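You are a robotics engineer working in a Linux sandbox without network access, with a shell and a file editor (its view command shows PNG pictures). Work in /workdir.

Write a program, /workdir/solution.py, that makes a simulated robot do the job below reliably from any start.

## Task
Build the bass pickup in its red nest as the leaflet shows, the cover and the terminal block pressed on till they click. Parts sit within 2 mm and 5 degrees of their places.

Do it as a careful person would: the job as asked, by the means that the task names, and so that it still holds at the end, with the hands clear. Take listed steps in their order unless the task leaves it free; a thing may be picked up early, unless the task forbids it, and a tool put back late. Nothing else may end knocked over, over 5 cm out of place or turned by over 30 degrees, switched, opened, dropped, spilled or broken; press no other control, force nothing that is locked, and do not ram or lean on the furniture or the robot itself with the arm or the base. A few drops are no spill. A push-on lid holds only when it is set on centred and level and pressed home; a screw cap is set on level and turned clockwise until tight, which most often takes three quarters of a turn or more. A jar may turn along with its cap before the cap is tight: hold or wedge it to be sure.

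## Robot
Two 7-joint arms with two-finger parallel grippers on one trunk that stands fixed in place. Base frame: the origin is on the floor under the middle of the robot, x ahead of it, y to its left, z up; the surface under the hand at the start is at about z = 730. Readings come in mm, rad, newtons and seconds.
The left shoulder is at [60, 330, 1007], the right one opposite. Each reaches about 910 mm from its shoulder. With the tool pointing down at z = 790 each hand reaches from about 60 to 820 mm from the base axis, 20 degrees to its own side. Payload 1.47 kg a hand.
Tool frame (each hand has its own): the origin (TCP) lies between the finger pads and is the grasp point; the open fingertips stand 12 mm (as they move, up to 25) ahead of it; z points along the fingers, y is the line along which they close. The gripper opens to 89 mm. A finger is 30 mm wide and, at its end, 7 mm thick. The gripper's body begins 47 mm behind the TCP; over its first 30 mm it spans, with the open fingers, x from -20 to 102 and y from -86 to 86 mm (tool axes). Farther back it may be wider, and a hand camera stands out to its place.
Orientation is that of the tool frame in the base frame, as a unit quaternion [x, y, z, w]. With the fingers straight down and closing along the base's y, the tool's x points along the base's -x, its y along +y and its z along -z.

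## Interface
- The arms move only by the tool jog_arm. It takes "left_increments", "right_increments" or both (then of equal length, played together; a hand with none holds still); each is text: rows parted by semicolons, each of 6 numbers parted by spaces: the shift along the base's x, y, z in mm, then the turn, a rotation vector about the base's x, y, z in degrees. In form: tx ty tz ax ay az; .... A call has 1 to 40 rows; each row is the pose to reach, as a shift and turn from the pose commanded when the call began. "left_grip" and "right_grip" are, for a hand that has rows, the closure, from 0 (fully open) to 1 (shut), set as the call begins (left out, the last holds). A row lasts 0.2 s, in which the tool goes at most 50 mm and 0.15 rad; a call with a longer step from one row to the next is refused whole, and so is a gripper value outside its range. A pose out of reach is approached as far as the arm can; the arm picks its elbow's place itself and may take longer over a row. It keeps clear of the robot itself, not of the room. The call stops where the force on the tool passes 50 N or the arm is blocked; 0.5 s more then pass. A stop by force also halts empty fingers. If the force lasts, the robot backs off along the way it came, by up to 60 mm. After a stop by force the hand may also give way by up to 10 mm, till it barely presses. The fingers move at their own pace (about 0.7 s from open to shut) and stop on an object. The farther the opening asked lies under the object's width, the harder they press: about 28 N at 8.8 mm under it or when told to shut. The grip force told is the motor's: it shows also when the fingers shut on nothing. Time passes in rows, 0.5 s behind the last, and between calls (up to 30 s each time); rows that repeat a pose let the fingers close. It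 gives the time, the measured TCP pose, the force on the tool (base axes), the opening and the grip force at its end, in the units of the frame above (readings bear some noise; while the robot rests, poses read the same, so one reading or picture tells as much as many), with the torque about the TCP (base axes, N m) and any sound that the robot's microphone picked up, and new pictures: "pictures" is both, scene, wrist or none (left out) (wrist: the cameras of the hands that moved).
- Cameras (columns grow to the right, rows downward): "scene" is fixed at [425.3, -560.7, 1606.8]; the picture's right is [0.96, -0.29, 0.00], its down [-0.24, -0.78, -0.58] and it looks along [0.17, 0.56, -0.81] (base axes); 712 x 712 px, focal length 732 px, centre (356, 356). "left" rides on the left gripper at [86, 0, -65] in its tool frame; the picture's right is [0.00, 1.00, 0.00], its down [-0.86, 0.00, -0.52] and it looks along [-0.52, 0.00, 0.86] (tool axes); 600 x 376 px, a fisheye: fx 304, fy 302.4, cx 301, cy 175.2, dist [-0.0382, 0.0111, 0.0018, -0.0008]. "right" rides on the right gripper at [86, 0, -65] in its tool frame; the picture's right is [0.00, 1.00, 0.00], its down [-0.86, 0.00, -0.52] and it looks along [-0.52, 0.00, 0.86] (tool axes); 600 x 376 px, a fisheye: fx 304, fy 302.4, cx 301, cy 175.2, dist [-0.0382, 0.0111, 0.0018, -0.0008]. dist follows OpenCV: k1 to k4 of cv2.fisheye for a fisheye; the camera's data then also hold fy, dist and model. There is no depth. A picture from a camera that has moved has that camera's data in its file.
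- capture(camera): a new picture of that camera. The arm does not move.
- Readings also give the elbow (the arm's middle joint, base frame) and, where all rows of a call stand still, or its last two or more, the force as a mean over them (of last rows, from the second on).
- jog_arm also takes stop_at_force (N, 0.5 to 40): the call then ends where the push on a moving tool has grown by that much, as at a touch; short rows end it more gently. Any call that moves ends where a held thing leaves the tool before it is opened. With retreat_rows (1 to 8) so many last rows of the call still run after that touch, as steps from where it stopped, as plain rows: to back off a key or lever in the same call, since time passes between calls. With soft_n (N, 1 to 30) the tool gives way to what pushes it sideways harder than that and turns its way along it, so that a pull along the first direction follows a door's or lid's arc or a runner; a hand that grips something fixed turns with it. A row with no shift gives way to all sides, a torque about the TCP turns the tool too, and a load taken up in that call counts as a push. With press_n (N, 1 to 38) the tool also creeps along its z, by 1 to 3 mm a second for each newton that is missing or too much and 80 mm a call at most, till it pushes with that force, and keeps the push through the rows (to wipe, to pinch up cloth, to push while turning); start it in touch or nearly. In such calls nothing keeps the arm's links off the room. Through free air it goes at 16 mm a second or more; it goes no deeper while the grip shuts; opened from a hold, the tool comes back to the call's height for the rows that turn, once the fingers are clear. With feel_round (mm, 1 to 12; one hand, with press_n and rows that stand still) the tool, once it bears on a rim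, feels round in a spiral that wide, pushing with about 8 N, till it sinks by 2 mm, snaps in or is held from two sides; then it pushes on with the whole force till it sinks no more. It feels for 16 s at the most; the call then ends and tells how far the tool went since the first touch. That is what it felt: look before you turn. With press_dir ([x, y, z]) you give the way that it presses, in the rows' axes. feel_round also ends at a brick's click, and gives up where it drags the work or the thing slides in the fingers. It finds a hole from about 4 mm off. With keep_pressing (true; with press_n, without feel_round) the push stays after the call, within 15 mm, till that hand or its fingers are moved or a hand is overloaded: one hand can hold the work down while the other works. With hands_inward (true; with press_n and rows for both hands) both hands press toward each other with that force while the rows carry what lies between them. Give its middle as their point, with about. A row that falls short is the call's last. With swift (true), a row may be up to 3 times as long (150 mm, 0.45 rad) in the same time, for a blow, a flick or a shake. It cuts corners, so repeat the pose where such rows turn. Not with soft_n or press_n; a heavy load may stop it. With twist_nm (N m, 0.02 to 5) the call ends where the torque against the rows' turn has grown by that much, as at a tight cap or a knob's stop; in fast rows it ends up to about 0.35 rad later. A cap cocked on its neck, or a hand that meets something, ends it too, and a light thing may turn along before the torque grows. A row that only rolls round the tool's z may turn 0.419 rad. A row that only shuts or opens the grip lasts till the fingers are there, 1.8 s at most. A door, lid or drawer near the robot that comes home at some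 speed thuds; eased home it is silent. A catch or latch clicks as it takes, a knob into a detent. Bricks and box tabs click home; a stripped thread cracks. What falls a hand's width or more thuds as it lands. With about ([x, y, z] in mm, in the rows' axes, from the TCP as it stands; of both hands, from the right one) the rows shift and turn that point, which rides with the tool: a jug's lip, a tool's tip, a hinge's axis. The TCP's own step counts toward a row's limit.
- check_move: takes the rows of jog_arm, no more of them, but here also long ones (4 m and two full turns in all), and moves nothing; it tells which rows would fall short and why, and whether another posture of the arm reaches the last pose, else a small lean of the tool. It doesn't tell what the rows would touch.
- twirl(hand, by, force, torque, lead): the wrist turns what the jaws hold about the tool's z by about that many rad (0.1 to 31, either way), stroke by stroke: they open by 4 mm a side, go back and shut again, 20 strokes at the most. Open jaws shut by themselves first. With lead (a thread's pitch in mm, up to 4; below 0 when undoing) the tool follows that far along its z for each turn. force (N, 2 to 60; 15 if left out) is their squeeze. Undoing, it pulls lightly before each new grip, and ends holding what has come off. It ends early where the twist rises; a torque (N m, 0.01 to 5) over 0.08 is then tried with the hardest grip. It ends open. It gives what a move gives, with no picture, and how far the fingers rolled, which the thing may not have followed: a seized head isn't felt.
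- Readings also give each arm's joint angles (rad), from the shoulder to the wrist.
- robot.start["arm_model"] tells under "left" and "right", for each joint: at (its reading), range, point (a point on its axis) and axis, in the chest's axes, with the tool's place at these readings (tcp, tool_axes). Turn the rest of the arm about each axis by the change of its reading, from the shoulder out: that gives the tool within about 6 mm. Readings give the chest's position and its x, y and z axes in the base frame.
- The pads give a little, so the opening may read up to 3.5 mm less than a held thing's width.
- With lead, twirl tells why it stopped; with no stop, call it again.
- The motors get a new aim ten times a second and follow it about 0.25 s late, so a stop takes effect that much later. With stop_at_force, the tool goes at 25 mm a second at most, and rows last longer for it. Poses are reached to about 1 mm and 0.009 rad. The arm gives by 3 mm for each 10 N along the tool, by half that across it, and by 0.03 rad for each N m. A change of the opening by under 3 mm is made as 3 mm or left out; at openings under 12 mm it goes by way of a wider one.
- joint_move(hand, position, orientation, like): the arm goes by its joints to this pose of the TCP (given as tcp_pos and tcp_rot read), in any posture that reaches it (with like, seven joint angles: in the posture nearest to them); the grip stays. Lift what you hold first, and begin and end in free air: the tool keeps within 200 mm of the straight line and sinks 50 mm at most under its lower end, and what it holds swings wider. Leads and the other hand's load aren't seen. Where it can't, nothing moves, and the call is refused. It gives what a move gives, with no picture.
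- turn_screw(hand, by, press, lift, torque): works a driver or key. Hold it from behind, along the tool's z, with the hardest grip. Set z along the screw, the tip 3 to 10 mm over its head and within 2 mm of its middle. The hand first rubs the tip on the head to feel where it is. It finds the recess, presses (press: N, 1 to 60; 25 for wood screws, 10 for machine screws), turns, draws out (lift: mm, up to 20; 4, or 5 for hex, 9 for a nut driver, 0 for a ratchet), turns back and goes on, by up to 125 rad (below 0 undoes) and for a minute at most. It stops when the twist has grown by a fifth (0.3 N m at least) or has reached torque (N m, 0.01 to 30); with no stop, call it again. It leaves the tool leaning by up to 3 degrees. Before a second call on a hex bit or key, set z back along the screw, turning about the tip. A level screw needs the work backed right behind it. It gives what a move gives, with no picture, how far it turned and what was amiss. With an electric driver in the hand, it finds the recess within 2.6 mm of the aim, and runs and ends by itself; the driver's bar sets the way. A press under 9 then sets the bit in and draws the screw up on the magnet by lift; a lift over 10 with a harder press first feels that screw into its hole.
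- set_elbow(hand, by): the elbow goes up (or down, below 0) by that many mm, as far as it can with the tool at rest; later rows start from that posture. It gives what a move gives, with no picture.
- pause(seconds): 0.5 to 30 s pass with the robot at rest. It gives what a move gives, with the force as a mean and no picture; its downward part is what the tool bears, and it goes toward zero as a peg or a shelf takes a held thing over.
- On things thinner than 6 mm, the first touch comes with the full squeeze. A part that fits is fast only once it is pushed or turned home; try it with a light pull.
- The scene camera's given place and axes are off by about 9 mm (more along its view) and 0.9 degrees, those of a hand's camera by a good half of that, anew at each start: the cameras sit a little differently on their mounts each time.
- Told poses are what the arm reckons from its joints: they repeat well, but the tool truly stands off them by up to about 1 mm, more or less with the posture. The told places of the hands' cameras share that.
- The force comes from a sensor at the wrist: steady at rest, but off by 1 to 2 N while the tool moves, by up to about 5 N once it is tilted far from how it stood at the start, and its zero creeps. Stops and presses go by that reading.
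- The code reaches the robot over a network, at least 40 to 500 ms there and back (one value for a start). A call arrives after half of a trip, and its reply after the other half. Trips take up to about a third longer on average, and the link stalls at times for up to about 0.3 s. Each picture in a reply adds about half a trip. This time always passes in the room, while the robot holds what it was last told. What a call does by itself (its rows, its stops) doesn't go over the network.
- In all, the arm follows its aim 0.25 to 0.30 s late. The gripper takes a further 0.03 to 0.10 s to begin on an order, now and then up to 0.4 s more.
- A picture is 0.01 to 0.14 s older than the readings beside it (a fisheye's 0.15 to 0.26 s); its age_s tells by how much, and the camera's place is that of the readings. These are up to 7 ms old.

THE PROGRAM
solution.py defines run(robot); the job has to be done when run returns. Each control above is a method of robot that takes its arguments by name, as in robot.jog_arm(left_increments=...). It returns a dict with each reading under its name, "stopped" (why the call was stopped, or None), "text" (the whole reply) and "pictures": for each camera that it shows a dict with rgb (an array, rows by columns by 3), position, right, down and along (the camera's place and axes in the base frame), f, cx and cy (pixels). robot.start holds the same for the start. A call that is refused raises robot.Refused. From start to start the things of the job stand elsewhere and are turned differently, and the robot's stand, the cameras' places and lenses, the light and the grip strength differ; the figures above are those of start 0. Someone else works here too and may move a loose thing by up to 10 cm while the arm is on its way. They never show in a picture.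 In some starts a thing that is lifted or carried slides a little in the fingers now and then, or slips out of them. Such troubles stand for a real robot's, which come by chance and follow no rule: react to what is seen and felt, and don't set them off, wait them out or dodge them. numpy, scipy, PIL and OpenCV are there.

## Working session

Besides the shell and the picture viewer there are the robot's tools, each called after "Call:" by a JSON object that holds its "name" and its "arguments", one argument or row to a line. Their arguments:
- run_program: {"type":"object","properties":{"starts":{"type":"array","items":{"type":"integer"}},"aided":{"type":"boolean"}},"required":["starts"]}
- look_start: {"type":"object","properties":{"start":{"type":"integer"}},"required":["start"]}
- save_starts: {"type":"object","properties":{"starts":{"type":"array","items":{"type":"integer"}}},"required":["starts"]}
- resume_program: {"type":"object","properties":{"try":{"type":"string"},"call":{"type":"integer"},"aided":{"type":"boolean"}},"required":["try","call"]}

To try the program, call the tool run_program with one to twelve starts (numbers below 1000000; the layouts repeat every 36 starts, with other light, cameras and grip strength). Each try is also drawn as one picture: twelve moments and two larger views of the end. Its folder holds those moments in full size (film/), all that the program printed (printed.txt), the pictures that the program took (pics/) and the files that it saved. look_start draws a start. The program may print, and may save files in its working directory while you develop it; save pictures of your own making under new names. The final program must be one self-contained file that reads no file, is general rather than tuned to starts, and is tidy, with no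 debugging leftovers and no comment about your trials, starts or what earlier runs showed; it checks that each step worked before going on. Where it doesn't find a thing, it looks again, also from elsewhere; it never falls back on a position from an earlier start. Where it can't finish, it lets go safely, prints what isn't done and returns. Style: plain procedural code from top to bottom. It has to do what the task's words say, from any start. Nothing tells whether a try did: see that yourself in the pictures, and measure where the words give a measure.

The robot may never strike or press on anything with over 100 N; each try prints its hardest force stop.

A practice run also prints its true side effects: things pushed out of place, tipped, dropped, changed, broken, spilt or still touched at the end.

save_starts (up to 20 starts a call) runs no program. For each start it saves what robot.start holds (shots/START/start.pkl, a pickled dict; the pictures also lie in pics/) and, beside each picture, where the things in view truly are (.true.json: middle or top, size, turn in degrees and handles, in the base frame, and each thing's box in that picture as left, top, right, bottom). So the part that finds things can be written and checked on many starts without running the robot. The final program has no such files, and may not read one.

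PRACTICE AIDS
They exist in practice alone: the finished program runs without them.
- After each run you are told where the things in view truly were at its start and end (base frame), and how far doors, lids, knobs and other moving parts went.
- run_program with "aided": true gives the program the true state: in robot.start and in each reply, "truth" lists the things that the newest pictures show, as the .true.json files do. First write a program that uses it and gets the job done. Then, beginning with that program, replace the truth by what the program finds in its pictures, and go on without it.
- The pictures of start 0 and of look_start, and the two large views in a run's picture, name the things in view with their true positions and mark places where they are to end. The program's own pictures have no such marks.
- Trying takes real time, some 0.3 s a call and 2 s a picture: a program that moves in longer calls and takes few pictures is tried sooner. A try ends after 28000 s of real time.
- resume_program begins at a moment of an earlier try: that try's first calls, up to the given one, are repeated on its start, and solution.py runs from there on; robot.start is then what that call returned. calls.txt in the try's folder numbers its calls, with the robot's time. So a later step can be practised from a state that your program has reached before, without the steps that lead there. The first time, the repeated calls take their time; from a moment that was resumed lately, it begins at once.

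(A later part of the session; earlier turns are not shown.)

```bash
cd /workdir && sed -n 1,370p src/d_vision.py
```

```text
# ---------------------------------------------------------------- colours

# log(red / green) and log(blue / green), counted from those of the mat
COLOURS = {"mat": (0, 0), "wood": (0.57, -0.33), "grey": (0.43, -0.01), "green": (-0.07, -0.35),
           "cream": (0.47, -0.17), "orange": (0.95, -0.52), "red": (1.38, -0.14)}
USUAL_SHARE = {"baseplate": 0.5, "spacer": 0.55, "magnet": 0.55, "cream": 0.85, "black": 0.55,
               "pole": 0.5, "cover": 0.65, "block": 0.6}
# Wood and steel shade into cream where they shine: "pale" counts cream in part.
WOOD, STEEL = "wood pale", "grey pale"
COLOUR_OF = {"baseplate": "green", "spacer": WOOD, "magnet": STEEL, "cream": "cream orange",
             "black": "grey orange", "pole": STEEL, "cover": STEEL, "block": "orange"}


def chroma(rgb):
    logs = np.log(cv2.GaussianBlur(rgb.astype(np.float32), (0, 0), 0.7) + 8)
    return logs[..., [0, 2]] - logs[..., 1:2]


def mat_tint(views):
    """The mat's colour as this camera sees it."""
    values = np.concatenate([chroma(view["rgb"])[::3, ::3].reshape(-1, 2) for view in views])
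    tint = np.array([-0.42, 0.0])
    for radius in (0.25, 0.15, 0.1):
        tint = np.median(values[np.linalg.norm(values - tint, axis=1) < radius], 0)
    return tint


def colour_map(view, colours):
    """For each pixel, how surely it has one of these colours."""
    if "colours" not in view:
        values = chroma(view["rgb"]) - arms[view["hand"]]["tint"].astype(np.float32)
        misses = np.array([np.sum((values - np.float32(centre)) ** 2, -1) for centre in COLOURS.values()])
        weights = np.exp((misses.min(0) - misses) / (2 * 0.07 ** 2))
        view["colours"] = dict(zip(COLOURS, np.uint8(255 * weights / weights.sum(0))))
        view["colours"]["pale"] = np.uint8(0.6 * view["colours"]["cream"])
    return sum(view["colours"][name] / np.float32(255) for name in colours.split())


# ---------------------------------------------------------------- fitting edge models to pictures

def view_tool(view):
    return frame(arms[view["hand"]]["offset"]) @ view["told"]


def camera(view):
    return view_tool(view) @ arms[view["hand"]]["mount"]


def finger_shadows(width, grow=1.5):
    """Boxes, in the tool's frame, for what of the gripper can hide a thing from its camera."""
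    tip, gap = fingertip(width), max(width / 2 - 7, min(width / 2 - 0.75, 5))
    boxes = [box(0, 0, -90, -55, 60, 150)]
    for s in (1, -1):
        boxes += [box(0, s * (width / 2 + 3.8 + grow / 2), tip - 18, tip + grow, 30 + 2 * grow, 7.6 + 2 * grow),
                  box(0, s * (width / 2 + 6.3 + grow / 2), tip - 42, tip - 15, 30 + 2 * grow, 12.6 + 2 * grow),
                  box(0, s * (gap + 23), tip - 90, tip - 38, 40, 46)]
    return boxes


def finger_edges(width):
    tip, half = fingertip(width), width / 2
    return np.vstack([piece for s in (1, -1) for piece in (
        edge((15, s * (half + 7.6), tip - 15), (15, s * (half + 7.6), tip - 4), X, X, 1),
        edge((13.5, s * (half + 2.5), tip), (13.5, s * (half + 5.2), tip), X, X, 0.4),
        edge((-10, s * half, tip - 1.8), (10, s * half, tip - 1.8), X, X, 1.5),
        edge((-14.75, s * half, tip - 20), (-14.75, s * half, tip - 6), X, X, 1.5))])


def edge_places(model, pose):
    """Places and directions of a model's samples, for a pose in the camera's frame."""
    points, tangents = carry(pose, model[:, :3]), model[:, 3:6] @ pose[:3, :3].T
    return points + model[:, 12:] * unit(np.cross(tangents, points)), tangents


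def in_picture(view, points):
    pixels = to_pixels(view, points)
    height, width = view["rgb"].shape[:2]
    return ((pixels > 4) & (pixels < (width - 5, height - 5))).all(-1) & (unit(points)[..., 2] > 0.53)


def visible_edges(view, model, pose, boxes, outline=False):
    """The samples that show in a view; with outline, only those on the thing's silhouette."""
    points, _ = edge_places(model, pose)
    facing = np.sum(model[:, 6:12].reshape(-1, 2, 3) @ pose[:3, :3].T * -unit(points)[:, None], -1)
    shown = (facing.max(1) > 0.05) & in_picture(view, points) & ~hidden(np.zeros(3), points, boxes)
    return model[shown & (facing.min(1) < 0.1)] if outline else model[shown]


def edge_normals(view, model, pose):
    """The samples' pixels, and the unit normals of their edges there, pointing out of the thing."""
    points, tangents = edge_places(model, pose)
    pixels = to_pixels(view, points)
    along = unit(to_pixels(view, points + 0.1 * tangents) - pixels)
    normals = np.stack([-along[:, 1], along[:, 0]], 1)
    outward = (model[:, 6:9] + model[:, 9:12]) @ pose[:3, :3].T + points - carry(pose, model[:, :3])
    signs = np.sum((to_pixels(view, points + 0.1 * outward) - pixels) * normals, 1)
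    return pixels, np.where(signs[:, None] < 0, -normals, normals)


def seek_edges(view, model, pose, reach, colour):
    """Where the picture's edge lies nearest to each sample: pixels, normals and weights.

    With a colour, the edge sought is where that colour ends."""
    pixels, normals = edge_normals(view, model, pose)
    steps = np.arange(-reach - 2.5, reach + 2.51, 0.5)
    sideways = np.arange(-1.5, 1.6)[:, None] * (normals[:, None, ::-1] * (1, -1))
    grid = (pixels[:, None] + steps[:, None] * normals[:, None])[:, :, None] + sideways[:, None]
    profile = sample(view["light"] if colour is None else colour_map(view, colour), grid).mean(2)
    slope = 2 * ndimage.gaussian_filter1d(profile, 1.3, axis=1, order=1, mode="nearest")
    if colour is None:
        slope = np.linalg.norm(slope, axis=2)
        strength = 116 * slope / (profile.mean(2) + 0.004) ** 0.55
    else:
        slope = np.maximum(-slope, 0)
        strength = 70 * slope
    peaks = (slope >= np.roll(slope, -1, 1)) & (slope > np.roll(slope, 1, 1)) & (np.abs(steps) <= reach + 0.25)
    merit = np.where(peaks, strength / (strength + 10) * np.exp(-(steps / reach) ** 2), 0)
    rows, best = np.arange(len(model)), np.clip(merit.argmax(1), 1, len(steps) - 2)
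    before, at, after = (slope[rows, best + k] for k in (-1, 0, 1))
    found = steps[best] + 0.5 * np.clip(0.5 * (before - after) / (before - 2 * at + after - 1e-12), -0.5, 0.5)
    power = np.where(merit.max(1) > 0, strength[rows, best] ** 2, 0)
    return pixels + found[:, None] * normals, normals, power / (power + 36)


def solve(scene, spread, reaches, colour=None, start=None):
    """The numbers that lay a scene's models on their pictures' edges, and the share of edges met.

    scene(numbers) lists (view, model, pose, hiding boxes), the last two in the camera's frame.
    Each number is expected within its spread of zero."""
    spread = np.asarray(spread, float)
    numbers, free = np.zeros(len(spread)) if start is None else start.copy(), np.flatnonzero(spread)
    for reach in reaches:
        items = scene(numbers)
        models = [visible_edges(view, model, pose, boxes, colour is not None) for view, model, pose, boxes in items]
        if sum(map(len, models)) < 8:
            return numbers, 0.0
        found = [seek_edges(item[0], model, item[2], reach, colour) for item, model in zip(items, models)]
        targets, normals, weights = (np.concatenate(parts) for parts in zip(*found))
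        trials = [numbers] + [numbers + 1e-3 * np.eye(len(spread))[k] for k in free]
        pixels = np.array([np.concatenate([to_pixels(item[0], edge_places(model, item[2])[0])
                                           for item, model in zip(scene(trial), models)]) for trial in trials])
        misses = np.sum((pixels - targets) * normals, -1)
        slopes, step = (misses[1:] - misses[0]).T / 1e-3, np.zeros(len(free))
        for k in range(8):
            trust = weights / (1 + ((misses[0] + slopes @ step) / max(0.3, 0.6 * reach / (1 + k))) ** 2)
            step = -np.linalg.solve(slopes.T @ (slopes * trust[:, None]) + np.diag(spread[free] ** -2.0),
                                    slopes.T @ (trust * misses[0]) + numbers[free] / spread[free] ** 2)
        numbers[free] += step
    return numbers, float(np.mean(weights * np.exp(-((misses[0] + slopes @ step) / 0.8) ** 2)))


def best_of(fits):
    return max(fits, key=lambda result: result[1])


def fit(views, model, pose, spread, reaches=(3, 2, 1.5), colour=None, hiders=(), start=None):
    """A model's pose, refined on pictures within the spread (mm, degrees, own axes), and the share of edges met."""
    backs = [inverse(camera(view)) for view in views]
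    boxes = [moved(back @ view_tool(view), finger_shadows(view["width"])) + moved(back, hiders)
             for view, back in zip(views, backs)]
    if start is not None:
        step = inverse(pose) @ start
        start = np.r_[step[:3, 3], turn_between(frame(), step)]

    def scene(six):
        trial = pose @ nudge(six)
        return [(view, model, back @ trial, hiding) for view, back, hiding in zip(views, backs, boxes)]

    numbers, share = solve(scene, spread, reaches, colour, start)
    return pose @ nudge(numbers), share


# ---------------------------------------------------------------- searching the bench by colour

def level_grid(region, level, step):
    """Points over a region (x from, x to, y from, y to)."""
    xs, ys = np.meshgrid(np.arange(*region[:2], step), np.arange(*region[2:], step), indexing="ij")
    return np.stack([xs, ys, np.full(xs.shape, level)], -1).astype(np.float32)


def open_pixels(view, known):
    """For each pixel, whether it shows something else than the fingers and the known boxes."""
    clear = np.zeros(view["rgb"].shape[:2], np.uint8)
    cv2.circle(clear, (int(view["cx"]), int(view["cy"])), int(view["fx"]), 1, -1)
    clear[[0, 1, -2, -1]] = clear[:, [0, 1, -2, -1]] = 0
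    boxes = moved(view_tool(view), finger_shadows(view["width"], 2.0)) + list(known)
    for centre, half in moved(inverse(camera(view)), boxes):
        for outline in to_pixels(view, carry(centre, CUBE_FACES * half)):
            cv2.fillPoly(clear, [outline.round().astype(np.int32)], 0)
    return clear.astype(np.float32)


def plan_view(views, colour, grid, known=()):
    """The share of a colour at each point of a grid, over all views, and how well each point is seen."""
    total, seen = np.zeros(grid.shape[:2], np.float32), np.zeros(grid.shape[:2], np.float32)
    for view in views:
        back = inverse(camera(view)).astype(np.float32)
        points = np.float32(grid) @ back[:3, :3].T + back[:3, 3]
        clear = open_pixels(view, known)
        both = sample(np.dstack([clear, clear * colour_map(view, colour)]), to_pixels(view, points))
        weight = (300 * float(camera(view)[2, 3] - grid[0, 0, 2]) / np.einsum("ijk,ijk->ij", points, points)) ** 2
        seen += weight * both[..., 0]
        total += weight * both[..., 1]
    return total / (seen + 1e-3), seen


def stencil(length, width, yaw, step):
    """A kernel that rewards a colour inside a footprint, and counts it against the bands around it."""
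    radius = int((np.hypot(length, width) / 2 + 12) / step)
    xs, ys = np.mgrid[-radius:radius + 1, -radius:radius + 1] * step
    along, across = np.abs(carry(turn(Z, -yaw), np.stack([xs, ys, 0 * xs], -1))[..., :2]).transpose(2, 0, 1)
    if length == width:
        along = across = np.hypot(xs, ys)
    gap = 2.0 + 0.06 * width
    beyond, beside = along - length / 2, across - width / 2
    inside = (beyond <= -1) & (beside <= -1)
    sides = (beside > gap) & (beside <= gap + 4) & ((length == width) | (beyond < 0))
    ends = (beyond > gap) & (beyond <= gap + 4) & ((length == width) | (beside < 0))
    return np.float32(inside / inside.sum() - 0.7 * sides / sides.sum() - 0.6 * ends / ends.sum())


def match(views, colour, footprint, grid, count=1, known=(), allowed=True):
    """The best places on a grid for a footprint of that colour: a list of (score, frame)."""
    length, width = footprint
    share, _ = plan_view(views, colour, grid, known)
    best, yaws = np.full(share.shape, -9, np.float32), np.zeros(share.shape, np.float32)
    for yaw in [0] if length == width else np.arange(0, 180, 7.5 if length > 3 * width else 15):
        score = cv2.filter2D(share, -1, stencil(length, width, yaw, grid[1, 0, 0] - grid[0, 0, 0]),
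                             borderType=cv2.BORDER_CONSTANT)
        yaws[score > best] = yaw
        best = np.maximum(best, score)
    best, found = np.where(allowed, best, -9), []
    for _ in range(count):
        i, j = np.unravel_index(best.argmax(), best.shape)
        found.append((float(best[i, j]), frame(grid[i, j]) @ turn(Z, yaws[i, j])))
        near = np.s_[max(i - 80, 0):i + 80, max(j - 80, 0):j + 80]
        local = np.abs(carry(inverse(found[-1][1]), grid[near]))
        best[near][(local[..., 0] < 0.5 * length + 6) & (local[..., 1] < 0.5 * width + 6)] = -9
    return found


# ---------------------------------------------------------------- the cameras, the nest and its surroundings

WORK, TABLE = (310, 960, -640, 620), 730.0


def rough_nest(views):
    score, pose = match(views, "red", (176, 90), level_grid(WORK, TABLE + MAT_HEIGHT + NEST_HEIGHT, 3.0))[0]
    return pose if score > 0.5 else None


def rough_mount(views):
    """The shift of a camera on its mount that lays the open fingers' edges on those in its pictures."""
    shade = np.mean([np.log(view["light"].mean(2) + 0.01) for view in views], 0)
    contrast = np.hypot(*np.gradient(cv2.GaussianBlur(shade, (0, 0), 1.2)))
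    across, along = np.arange(-13.5, 14, 0.75), np.arange(-24, 25, 1.5)
    shifts = np.array(list(product(across, across, along)), np.float32)
    points = np.float32(carry(inverse(MOUNT), finger_edges(views[0]["width"])[::3, :3]))
    return shifts[np.sqrt(sample(contrast, to_pixels(views[0], points - shifts[:, None]))).mean(1).argmax()]


def calibrate(hand, views, nest):
    """Fit a camera's mount to its fingers and to the nest in its last two views. Returns the nest and its share."""
    def unpack(numbers):
        return MOUNT @ nudge(numbers[:6]), nest @ nudge(np.r_[numbers[6:9], 0, 0, numbers[9]])

    def scene(numbers, model):
        mount, pose = unpack(numbers)
        back = inverse(mount)
        items = [(view, model, back @ inverse(view["told"]) @ pose, moved(back, finger_shadows(view["width"], 4)))
                 for view in views]
        return items + [(view, finger_edges(view["width"]), back, []) for view in views if model is not body]

    body = np.vstack([rim(0, 0, -1.9, 176, 90, 6, step=4), rim(0, 0, -NEST_HEIGHT, 176, 90, 6, face=-Z, step=4)])
    numbers, views = np.r_[rough_mount(views), np.zeros(7)], views[-2:]
    numbers, _ = solve(lambda trial: scene(trial, body), [0] * 6 + [9, 9, 0, 4], (16, 12, 8, 5, 3), "red", numbers)
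    arms[hand]["mount"], nest = unpack(numbers)
    label = level_grid((66, 84, -43, -36), 0, 1.0)
    nest = min([nest, nest @ turn(Z, 180)], key=lambda pose: plan_view(views, "red", carry(pose, label))[0].mean())
    nest = nest @ shift(2)
    starts = [np.r_[numbers[:6], x, y, 0, 0] for x, y in ((0, 0), (2, 0), (-2, 0), (0, 2), (0, -2))]
    numbers, share = best_of(solve(lambda trial: scene(trial, EDGES["nest"]), [4, 4, 7, 0.6, 0.6, 0.6, 9, 9, 3, 4],
                                   (4, 4, 3, 3, 2, 1.5, 1.5), start=start) for start in starts)
    arms[hand]["mount"], nest = unpack(numbers)
    return nest, share


def rectangle_box(points, low, high, grow):
    (x, y), (length, width), yaw = cv2.minAreaRect(points[:, :2].astype(np.float32))
    return shift(x, y, (low + high) / 2) @ turn(Z, yaw), np.array([length + grow, width + grow, high - low]) / 2


def patches(mask, least):
    """The connected patches of a mask with at least that many points, the largest first."""
    _, labels, stats, _ = cv2.connectedComponentsWithStats(mask.astype(np.uint8))
    areas = stats[1:, cv2.CC_STAT_AREA]
    return [labels == k + 1 for k in np.argsort(-areas) if areas[k] >= least]


def on_mat(points, margin=0.0):
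    centre, half = bench["mat"]
    return (np.abs(carry(inverse(centre), points))[..., :2] < half[:2] - margin).all(-1)


def over_nest(points, margin=0.0):
    return (np.abs(carry(inverse(bench["nest"]), points) + 2 * X)[..., :2] < (88 + margin, 45 + margin)).all(-1)


def floor_under(points, margin=0.0):
    return bench["nest"][2, 3] - NEST_HEIGHT - MAT_HEIGHT * ~on_mat(points, margin)


def sinks_by(kind, pose):
    """How deep a part at a pose would at least be in the table, the mat or the nest."""
    longest = np.eye(3)[np.argmax(SIZE[kind])] * np.ptp(SIZE[kind])
    spine = carry(pose, np.linspace(-0.45, 0.45, 7)[:, None] * longest)
    return min(SIZE[kind]) / 2 - min(np.min(spine[:, 2] - floor_under(spine, 12)), gap_to(spine, assembly()[:1]).min())


def bare_around(points):
    """How far (mm) the mat was seen to be bare around points."""
    return sample(bench["bare"], (points[..., 1::-1] - (WORK[2], WORK[0])) / 2)


def map_bench(views):
    """Find the mat, its bare places and the leaflet that stands on it."""
    level = bench["nest"][2, 3] - NEST_HEIGHT
    grid = level_grid(WORK, level, 2.0)
    share, seen = plan_view(views, "mat", grid)
    mat = grid[patches(ndimage.binary_opening(share > 0.5, iterations=2), 1)[0]]
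    bench["mat"] = rectangle_box(mat, level - MAT_HEIGHT, level, 4)
    bench["floors"] = [box(650, 0, level - 200, level - MAT_HEIGHT, 1400, 2400),
                       rectangle_box(mat, level - MAT_HEIGHT, level, 11)]
    bench["bare"] = np.float32(2 * ndimage.distance_transform_edt(share > 0.6))
    bench["leaflet"], bench["racks"] = [], []
    behind = (share < 0.5) & (seen > 0.02) & (grid[..., 0] > bench["nest"][0, 3] + 70) & on_mat(grid)
    for sheet in patches(cv2.morphologyEx(behind.astype(np.uint8), cv2.MORPH_OPEN, np.ones((45, 45))), 1)[:1]:
        foot = grid[sheet][grid[sheet][:, 0] < grid[sheet][:, 0].min() + 15]
        stand = shift(foot[:, 0].min() - 3, (foot[:, 1].min() + foot[:, 1].max()) / 2, level)
        stand[1, 3] = fit(views, EDGES["leaflet"], stand, [4, 5, 0, 0, 2, 0], (5, 4, 3, 2))[0][1, 3]
        bench["leaflet"] = moved(stand, SOLIDS["leaflet"])


def map_racks(views):
    """Find the low wooden racks on the mat. A bar that lies above the mat hides its two rests."""
    level = bench["nest"][2, 3] - NEST_HEIGHT
    grid = level_grid(WORK, level + REST_HEIGHT, 2.0)
    share, _ = plan_view(views, WOOD, grid, known_boxes(1.5))
    wood = ndimage.binary_closing((share > 0.45) & on_mat(grid, 25), iterations=2)
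    bench["racks"] = [rectangle_box(grid[patch], level, level + REST_HEIGHT, 4) for patch in patches(wood, 8)]
    for kind in BARS:
        rests = [box(end * 18.6, 0, -3 - REST_HEIGHT, -3, 9, SIZE[kind][1] + 9) for end in (1, -1)]
        for pose in loose[kind]:
            bench["racks"] += moved(pose, rests) if pose[2, 3] > level + REST_HEIGHT else []


# ---------------------------------------------------------------- finding the parts

def known_boxes(grow, but=None, with_nest=True):
    """Boxes for the leaflet, the nest and the larger parts, except the part at that pose."""
    boxes = bench["leaflet"] + (assembly() if with_nest else [])
    for kind in loose.keys() - {"pole"}:
        boxes += [solid for pose in others(kind, but) for solid in moved(pose, SOLIDS[kind])]
    return moved(frame(), boxes, grow)


def around(pose, reach):
    x, y = pose[:2, 3]
```

```bash
cd /workdir && sed -n 371,720p src/d_vision.py
```

```text
    return x - reach, min(x + reach, WORK[1]), y - reach, y + reach


def look_alikes(kind, but=None):
    """Boxes for the known things that could be mistaken for a part: the nest's steel, long racks and other parts."""
    colour = COLOUR_OF[kind].split()[0]
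    boxes = {"grey": moved(bench["nest"], SOLIDS["nest"][1:] + [box(75, -39.5, 0, 0.2, 22, 8)], 1.0),
             "wood": [(centre, half) for centre, half in bench["racks"] if half.max() > 42]}.get(colour, [])
    for name in fitted:
        if COLOUR_OF[kind_of(name)].startswith(colour):
            boxes += moved(pose_in_nest(name), SOLIDS[kind_of(name)], 1.0)
    return boxes + known_boxes(2.5, but, False)


def tops_in_nest():
    """The heights of the upper faces of the nest and the parts in it."""
    tops = {round((inverse(bench["nest"]) @ pose_in_nest(name))[2, 3] + SIZE[kind_of(name)][2] / 2) for name in fitted}
    return [bench["nest"][2, 3] + top for top in {0, *tops}]


def floors_for(kind, on_nest):
    """What a part may lie on: its height, a test for places over it, and how much it is favoured in doubt."""
    long, mat = SIZE[kind][0] > 70, bench["nest"][2, 3] - NEST_HEIGHT
    margin = -60 if long else 10 if kind == "spacer" else -5
    floors = [(mat, lambda grid: on_mat(grid, margin) & ~over_nest(grid), 0)]
    if kind in BARS:
        floors.append((mat + REST_HEIGHT, lambda grid: on_mat(grid, 20), 0 if on_nest else 0.1))
    else:
        floors.append((mat - MAT_HEIGHT, lambda grid: on_mat(grid, -150) & ~on_mat(grid, -40 if long else 1), 0))
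    if on_nest:
        floors += [(top, lambda grid: over_nest(grid, 6), 0) for top in tops_in_nest()]
    return floors


def candidates(views, kind, region, count, but=None, on_nest=False):
    """Rough poses, with their scores and the best first, at which the views may show a part."""
    length, width, height = SIZE[kind]
    ways = {"pole": [(0, (9, 9), 22), (90, (22, 7), 7)], "block": [(90, (15, 22), 12)]}.get(
        kind, [(0, (length, width), height)])
    found, kept, known = [], [], look_alikes(kind, but) if on_nest else known_boxes(2.5, but)
    for (floor, over, favour), (roll, footprint, top) in product(floors_for(kind, on_nest), ways):
        grid = level_grid(region, floor + top, 2.5 if length > 70 else 1.5)
        allowed = over(grid)
        matches = match(views, COLOUR_OF[kind], footprint, grid, count, known, allowed) if allowed.any() else []
        for score, pose in matches:
            found.append((score + favour, pose @ shift(z=half_height(kind, turn(Y, roll)) - top) @ turn(Y, roll)))
    for score, pose in sorted(found, key=lambda item: -item[0]):
        if all(np.linalg.norm((pose - other)[:2, 3]) > (20 if roll_of(pose) else 13) for _, other in kept):
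            kept.append((score, pose))
    return kept[:count]


def upright_spread(pose, sideways, up, tip, spin):
    """Spreads for a fit, in the axes of a part as it lies."""
    axes = np.abs(lying(pose)[:3, :3]).round()
    return np.r_[(sideways, sideways, up) @ axes, (tip, tip, spin) @ axes]


def slid_to(view, pose, level):
    """The pose at another height that a view shows at the same place."""
    way = pose[:3, 3] - camera(view)[:3, 3]
    return frame(way * (level - pose[2, 3]) / way[2]) @ pose


def laid_flat(view, kind, pose):
    """The pose that a view shows at the same place, lying flat on the nearest of table, mat and rests."""
    rest, sizes = resting(kind, pose)
    flat = frame(pose[:3, 3]) @ turn(Z, heading(rest[:3, 1]) - 90) @ lying(pose)
    levels = bench["nest"][2, 3] - NEST_HEIGHT + sizes[2] / 2 + np.array([-MAT_HEIGHT, 0, REST_HEIGHT])
    return slid_to(view, flat, levels[np.abs(levels - pose[2, 3]).argmin()])


def face_marks(view, pose, side):
    """How grey (screws) and how dark (socket) the middle of the block's upper (1) or lower (-1) face looks."""
    ys = np.arange(-8, 8.1, 0.5)
    strips = np.array([[(x, y, 7.5 * side) for y in ys] for x in (0, -4.6, 4.6)])
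    pixels = to_pixels(view, carry(inverse(camera(view)) @ pose, strips))
    redness, light = sample(chroma(view["rgb"])[..., 0], pixels), sample(view["light"][..., 0], pixels)
    grey = np.median(redness[1:]) - np.percentile(redness[0], 25)
    dark = 1 - np.median(light[0]) / np.median(light[1:])
    return grey, dark


def refine_block(views, rough, outlined, edged):
    """Tell a standing block from a lying one by its upper face, and a lying one's screws from its socket."""
    view, (x, y, _) = views[0], rough[:3, 3]
    floors = {float(floor_under(np.array([x + dx, y + dy, 0]))) for dx in (-12, 12) for dy in (-12, 12)}
    fits = {}
    for roll in (0, 90):
        ways = [slid_to(view, frame(rough[:3, 3]) @ turn(Z, heading(rough[:3, 1]) + spin) @ turn(Y, roll),
                        floor + half_height("block", turn(Y, roll))) for floor in floors for spin in (0, 45, 90, 135)]
        fits[roll] = best_of(edged(way, outlined(way, 0.5, 0), 0.7, 0.3) for way in ways)
    grey, dark = face_marks(view, fits[0][0], 1)
    if fits[0][1] > 0.7 * fits[90][1] and (grey > 0.2 or dark > 0.5):
        return fits[0][0] @ turn(Y, 0 if grey > 0.2 and dark < 0.75 else 180), fits[0][1]
    pose, share = fits[90]
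    toward = unit(camera(view)[:3, 3] - pose[:3, 3]) @ pose[:3, 2]
    screws = face_marks(view, pose, np.sign(toward))[0] > 0.08 if abs(toward) > 0.42 else None
    backward = pose[:3, 2] @ rough[:3, 2] < 0 if screws is None else screws != (toward > 0)
    return (pose @ turn(X, 180) if backward else pose), share


def carve(views, kind, rough):
    """A frame along the body that all views show in a slim part's colour near a rough pose, or None."""
    length, width, _ = SIZE[kind]
    reach, step = np.array([length / 2 + 25, width / 2 + 20, 32]), 1.5 if length < 70 else 2.0
    grid = np.stack(np.meshgrid(*[np.arange(-half, half, step) for half in reach], indexing="ij"), -1)
    points = carry(rough, grid.reshape(-1, 3))
    solids = moved(frame(), assembly()[:1] + known_boxes(0, None, False), -1)
    votes = np.where((points[:, 2] > floor_under(points) - 2) & (on_mat(points, 3) | (kind != "spacer")), 0, -9)
    for view in views:
        clear = open_pixels(view, look_alikes(kind))
        pixels = to_pixels(view, carry(inverse(camera(view)), points))
        shown = (sample(clear, pixels) > 0.9) & ~hidden(camera(view)[:3, 3], points, solids)
        votes += shown * np.where(sample(colour_map(view, COLOUR_OF[kind]), pixels) > 0.4, 1, -9)
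    labels, count = ndimage.label(votes.reshape(grid.shape[:3]) >= 2)
    if not count:
        return None
    nearness = np.exp(-np.sum((2 * grid / reach)[..., :2] ** 2, -1))
    body = points[labels.ravel() == 1 + np.bincount(labels.ravel(), nearness.ravel())[1:].argmax()]
    axis = rough[:3, 0]
    for _ in range(3):
        along = (body - body.mean(0)) @ axis
        axis = unit(along @ (body - body.mean(0)))
    middle = body.mean(0) + axis * np.mean(np.percentile(along, (1, 99)))
    return frame(middle) @ turn(Z, heading(axis)) @ turn(Y, -np.degrees(np.arcsin(axis[2])))


def refine_tumbled(views, kind, rough, hiders):
    """The pose of a slim part that may lean, or lie on its side, and the share of its edges met."""
    body = carve(views, kind, rough)
    if body is None:
        return rough, 0.0
    spread, banks, fits = [5, 3, 3, 15, 5, 5], range(-30, 31 if kind == "spacer" else 121, 30), []
    for start in [rough] + [body @ shift(along) @ turn(X, bank) for bank, along in product(banks, (0, -7, 7))]:
        start, _ = fit(views, OUTLINES[kind], start, spread, (6, 4, 3, 2), COLOUR_OF[kind], hiders)
        fits.append(fit(views, EDGES[kind], start, spread, (3, 2, 1.5, 1.5), None, hiders))
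    pose, share = max(fits, key=lambda result: result[1] - 0.1 * max(sinks_by(kind, result[0]) - 2, 0))
    alike = [pose @ turn(X, bank) for bank in range(0, 360, 90 if kind == "spacer" else 180)]
    return max(alike, key=lambda way: way[2, 2]), share


def refine(views, kind, rough, but=None, fallen=False):
    """The pose of a loose part from a rough one, and the share of its edges that the views bear out.

    A small part, or one on its side, keeps about its height and its slope unless it may have fallen."""
    hiders = [solid for solid in known_boxes(0, but) if np.linalg.norm(solid[0][:3, 3] - rough[:3, 3]) < 170]
    views = sorted(views, key=lambda view: np.linalg.norm(camera(view)[:3, 3] - rough[:3, 3]))
    views = [view for view in views if in_picture(view, carry(inverse(camera(view)), rough[:3, 3]))][:3] or views[:1]
    scale = 300 / np.linalg.norm(camera(views[0])[:3, 3] - rough[:3, 3])
    disc = kind == "pole" and not roll_of(rough)

    def outlined(pose, up, tip):
        reaches = [max(reach * scale, 2.5) for reach in (7, 5, 3, 2, 1)[0 if SIZE[kind][0] > 70 else 1:]]
        return fit(views, OUTLINES["disc" if disc else kind], pose, upright_spread(pose, 5, up, tip, 0 if disc else 15),
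                   reaches, COLOUR_OF[kind], hiders)[0]

    def edged(pose, start, up, tip):
        return fit(views, OUTLINES["disc"] if disc else EDGES[kind], pose,
                   upright_spread(pose, 4, up, tip, 0 if disc else 15), (max(1.2 * scale, 3), 3, 2, 1.5, 1.5),
                   None, hiders, start)

    if kind == "block":
        return refine_block(views, rough, outlined, edged)
    if fallen and is_slim(kind):
        pose, share = refine_tumbled(views, kind, rough, moved(frame(), hiders, -0.7))
    elif SIZE[kind][0] < 70 or on_side(rough):
        pose, share = edged(rough, outlined(rough, 5 * fallen, 0), 5 * fallen, 0)
        if not fallen:
            return pose, share
    else:
        level, free = outlined(rough, 0, 0), outlined(rough, 6, 5)
        half = free @ nudge(np.r_[0, 0, 0, turn_between(frame(), inverse(free) @ level) / 2])
        flips = [frame(), turn(Z, 180)] if kind == "baseplate" else [frame()]
        starts = (level, free, half, outlined(slid_to(views[0], level, level[2, 3] + 10), 6, 5))
        pose, _ = best_of(edged(rough @ flip, start @ flip, 6, 8) for start in starts for flip in flips)
        pose, share = edged(pose, None, 6, 8)
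    flat, flat_share = edged(laid_flat(views[0], kind, pose), None, 0, 0)
    sunk = pose[2, 3] < floor_under(pose[:3, 3], 15) + resting(kind, pose)[1][2] / 2 - 0.5
    return (flat if (sunk or flat_share > 0.77 * share) and abs(flat[2, 3] - pose[2, 3]) < 3.5 + sunk else pose), share


def colour_share(view, kind, pose):
    """How much of a part's upper face shows its colour."""
    rest, (length, width, height) = resting(kind, pose)
    spots = np.stack(np.meshgrid(*[np.linspace(-0.3, 0.3, 7) * side for side in (length, width)], [height / 2]), -1)
    points = carry(inverse(camera(view)) @ rest, spots.reshape(-1, 3))
    return float(np.mean(sample(colour_map(view, COLOUR_OF[kind]), to_pixels(view, points)) * in_picture(view, points)))


def is_spacer(views, pose, but):
    """Whether what views show at a pose is a spacer, and not a short rest, its twin or the table's wood."""
    share, seen = plan_view(views, WOOD, carry(pose, level_grid((-27, 28, 0, 1), 3, 1.0)), look_alikes("spacer", but))
    return np.mean((share < 0.4) & (seen > 0.02)) < 0.25 and np.mean(share > 0.4) > 0.4 and on_mat(pose[:3, 3], 3)


def is_pole(pose):
    """Whether a pole could be at a pose: near the nest, where much resembles one, it has to rest on something."""
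    lift = lift_needed(pose[None], moved(frame(), SOLIDS["pole"], -1.5), bench["floors"] + assembly())[0]
    return -4.5 < lift < 2 or not over_nest(pose[:3, 3], 15)


def judge(views, kind, rough, but=None, fallen=False):
    """How well views bear out a part near a rough pose (about 1 if they do), and its refined pose."""
    pose, share = refine(views, kind, rough, but, fallen)
    unlike = (kind == "spacer" and not is_spacer(views, pose, but)) or (kind == "pole" and not is_pole(pose))
    if unlike or sinks_by(kind, pose) > 2.5:
        return 0.0, pose
    return share * min(max(colour_share(view, kind, pose) for view in views) / 0.4, 1) / USUAL_SHARE[kind], pose


def is_new(kind, pose, but=None):
    """Whether a pose is apart from those of the loose parts of its kind that are known already."""
    return all(np.linalg.norm((pose - other)[:2, 3]) > (15 if roll_of(pose) or roll_of(other) else 9)
               for other in others(kind, but))


def examine(view, kind, guess):
    """The pose of a part that is thought to lie at a guess, from one close view; None if it doesn't show."""
    results = [judge([view], kind, guess, guess)]
    if results[0][0] < 0.85:
        results += [judge([view], kind, pose, guess)
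                    for score, pose in candidates([view], kind, around(guess, 130), 3 if kind == "pole" else 1, guess)
                    if score > 0.3 and is_new(kind, pose, guess)]
    poses = [(merit - min(np.linalg.norm((pose - guess)[:2, 3]), 45) / 90, pose) for merit, pose in results
             if merit > 0.55]
    return max(poses, key=lambda result: result[0])[1] if poses else None


def map_poles(views, region, least):
    """Add the poles that the views show in a region to the list of loose ones."""
    poles = loose.setdefault("pole", [])
    wanted = still_wanted("pole")
    for score, pose in candidates(views, "pole", region, wanted) if wanted else ():
        if score > least and all(np.linalg.norm((pose - other)[:2, 3]) > (20 if roll_of(pose) or roll_of(other) else 13)
                                 for other in poles):
            poles.append(pose)


def perched_poles(views):
    """The poses of poles that stand on something in the nest: the rims of their tops meet in all the views."""
    spokes = np.add.outer(np.arange(-12, 13), 1j * np.arange(-12, 13)) / 2
    ring = np.exp(-((np.abs(spokes) - 4.3) / 0.6) ** 2 + 2j * np.angle(spokes))
    found = []
    for top in tops_in_nest():
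        grid, scores = level_grid(around(bench["nest"], 90), top + SIZE["pole"][2], 0.5), []
        for view in views:
            shade = sample(np.log(view["light"].mean(2) + 0.01), to_pixels(view, carry(inverse(camera(view)), grid)))
            slopes = (np.stack(np.gradient(ndimage.gaussian_filter(shade, 1.0)), -1) @ (1, 1j)) ** 2
            scores.append(ndimage.correlate(slopes / (np.abs(slopes) + 0.006), ring / np.abs(ring).sum()).real)
        score = np.min(scores, 0) * over_nest(grid)
        found.append((frame(grid[np.unravel_index(score.argmax(), score.shape)] - 11 * Z), score.max()))
    return [pose for pose, score in found if score > 0.5 and is_pole(pose) and is_new("pole", pose)]


def map_parts(views):
    """Find all the parts that are not in yet, the most telling ones first."""
    loose.clear()
    for kind in ("baseplate", "block", "cream", "cover", "magnet", "spacer", "black"):
        wanted = still_wanted(kind)
        found = [pose for score, pose in candidates(views, kind, WORK, wanted) if score > 0.25] if wanted else []
        loose[kind] = [refine(views, kind, pose)[0] for pose in found]
    map_racks(views)
    map_poles(views, WORK, 0.45)


# ---------------------------------------------------------------- the held part and its seat

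def sight_assembly(view, hiders):
    """What a view adds to the known place of the nest and all in it, as a frame to put in front of their poses."""
    pieces = [EDGES["nest"]]
    for name in fitted:
        if kind_of(name) != "pole":
            pose, model = inverse(bench["nest"]) @ pose_in_nest(name), EDGES[kind_of(name)].copy()
            model[:, :3] = carry(pose, model[:, :3])
            model[:, 3:12] = (model[:, 3:12].reshape(-1, 3) @ pose[:3, :3].T).reshape(-1, 9)
            pieces.append(model)
    nest, share = fit([view], np.vstack(pieces), bench["nest"], [2, 2, 2, 0.4, 0.4, 0.6], (7, 5, 3, 2, 1.5),
                      hiders=hiders + moved(frame(), assembly(), -0.4))
    return nest @ inverse(bench["nest"]), share


def sight_seat(view, name, hiders):
    """A part's seat as a view shows it, measured on the part that guides it."""
    mend, _ = sight_assembly(view, hiders)
    if name == "baseplate":
        return mend @ seat_of(name)
    guide = "baseplate" if kind_of(name) != "pole" else "cream bobbin" if SEATS[name][1, 3] > 0 else "black bobbin"
    pose, _ = fit([view], EDGES[kind_of(guide)], mend @ pose_in_nest(guide), [0.3, 0.3, 0.2, 0.05, 0.05, 0.2],
                  (2, 1.5, 1.5), hiders=hiders + moved(mend, assembly(), -0.4))
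    return pose @ (SEATS[name] if guide == "baseplate" else inverse(SEATS[guide]) @ SEATS[name])


def sight_held(view, kind, grasped):
    """A held part's pose in the tool's frame, and the share of its edges met. It may have slid since it was grasped."""
    spread = {"pole": [2, 0.4, 0.5, 0.2, 0.5, 0], "block": [1, 0.4, 0.7, 0.2, 0.5, 1]}.get(
        kind, [1, 0.4, 0.5, 1, 0.5, 1] if kind in BARS else [2, 0.4, 1.5, 0.7, 1.5, 1])
    pads = shift(z=fingertip(view["width"]) - 3)

    def slid(x, z, angle):
        prior = view_tool(view) @ pads @ shift(x, 0, z) @ turn(Y, angle) @ inverse(pads) @ grasped
        if kind in BARS:
            colour = COLOUR_OF[kind] + " orange"
            prior, _ = fit([view], EDGES[kind], prior, [4, 0, 0.4, 0, 1, 0], (18, 10, 6, 3), colour)
        pose, share = fit([view], EDGES[kind], prior, spread, (6, 4, 3, 2, 1.5, 1.5)[2 * (kind in BARS):])
        return inverse(view_tool(view)) @ pose, share

    pose, share = slid(0, 0, 0)
    if kind not in BARS and share < 0.8 * USUAL_SHARE[kind]:
        steps = (product(range(-12, 13, 3), (-2, 0, 2), range(-12, 13, 4)) if SIZE[kind][0] > 70
                 else product((-6, -3, 0, 3, 6), (-2, 0, 2), (0,)))
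        far, far_share = best_of(slid(*step) for step in steps)
        if far_share > share + 0.3 * USUAL_SHARE[kind]:
            return far, far_share
    return pose, share


def aligned(view, name):
    """A view with its camera's place mended so that it shows a part's seat where that is known to be."""
    mend = seat_of(name) @ inverse(sight_seat(view, name, moved(seat_of(name), SOLIDS[kind_of(name)], 1.0)))
    return {**view, "told": frame(-arms[view["hand"]]["offset"]) @ mend @ view_tool(view)}


def is_tipped(view, pose):
    """Whether a view along a spacer shows it broader than its top, as one that is tipped about its length is."""
    strips = np.array([[(x, side * 4.4, 2) for x in range(-24, 25, 3)] for side in (1, -1)])
    pixels = to_pixels(view, carry(inverse(camera(view)) @ pose, strips))
    return sample(colour_map(view, WOOD), pixels).mean(1).max() > 0.79


def sight_fitted(views, name):
    """Where a part that has been let go stands, in its seat's frame, and the share of its edges met."""
    kind, seat, hiders = kind_of(name), seat_of(name), moved(frame(), assembly(), -0.4)
    views = [aligned(view, name) for view in views]
    model = OUTLINES["disc"] if kind == "pole" else EDGES[kind]
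    spread = {"pole": [0.3, 0.3, 5, 0, 0, 0], "spacer": [4, 2, 3, 1, 3, 3],
              "magnet": [4, 2, 3, 8, 3, 3]}.get(kind, [0.7, 0.7, 4, 1, 3, 1])
    starts = [raised(seat, height) for height in np.arange(0, ENTRY[kind] + 1, 2.0)]
    if kind in BARS:
        starts = [fit(views, OUTLINES[kind], start, spread, (18, 10, 5, 3), COLOUR_OF[kind], hiders)[0]
                  for start in starts]
    pose, share = best_of(fit(views, model, seat, spread, (4, 3, 2, 1.5, 1.5), None, hiders, start) for start in starts)
    share *= min(max(colour_share(view, kind, pose) for view in views) / 0.4, 1)
    return inverse(seat) @ pose @ turn(X, 45 * (kind == "spacer" and is_tipped(views[0], pose))), share
```

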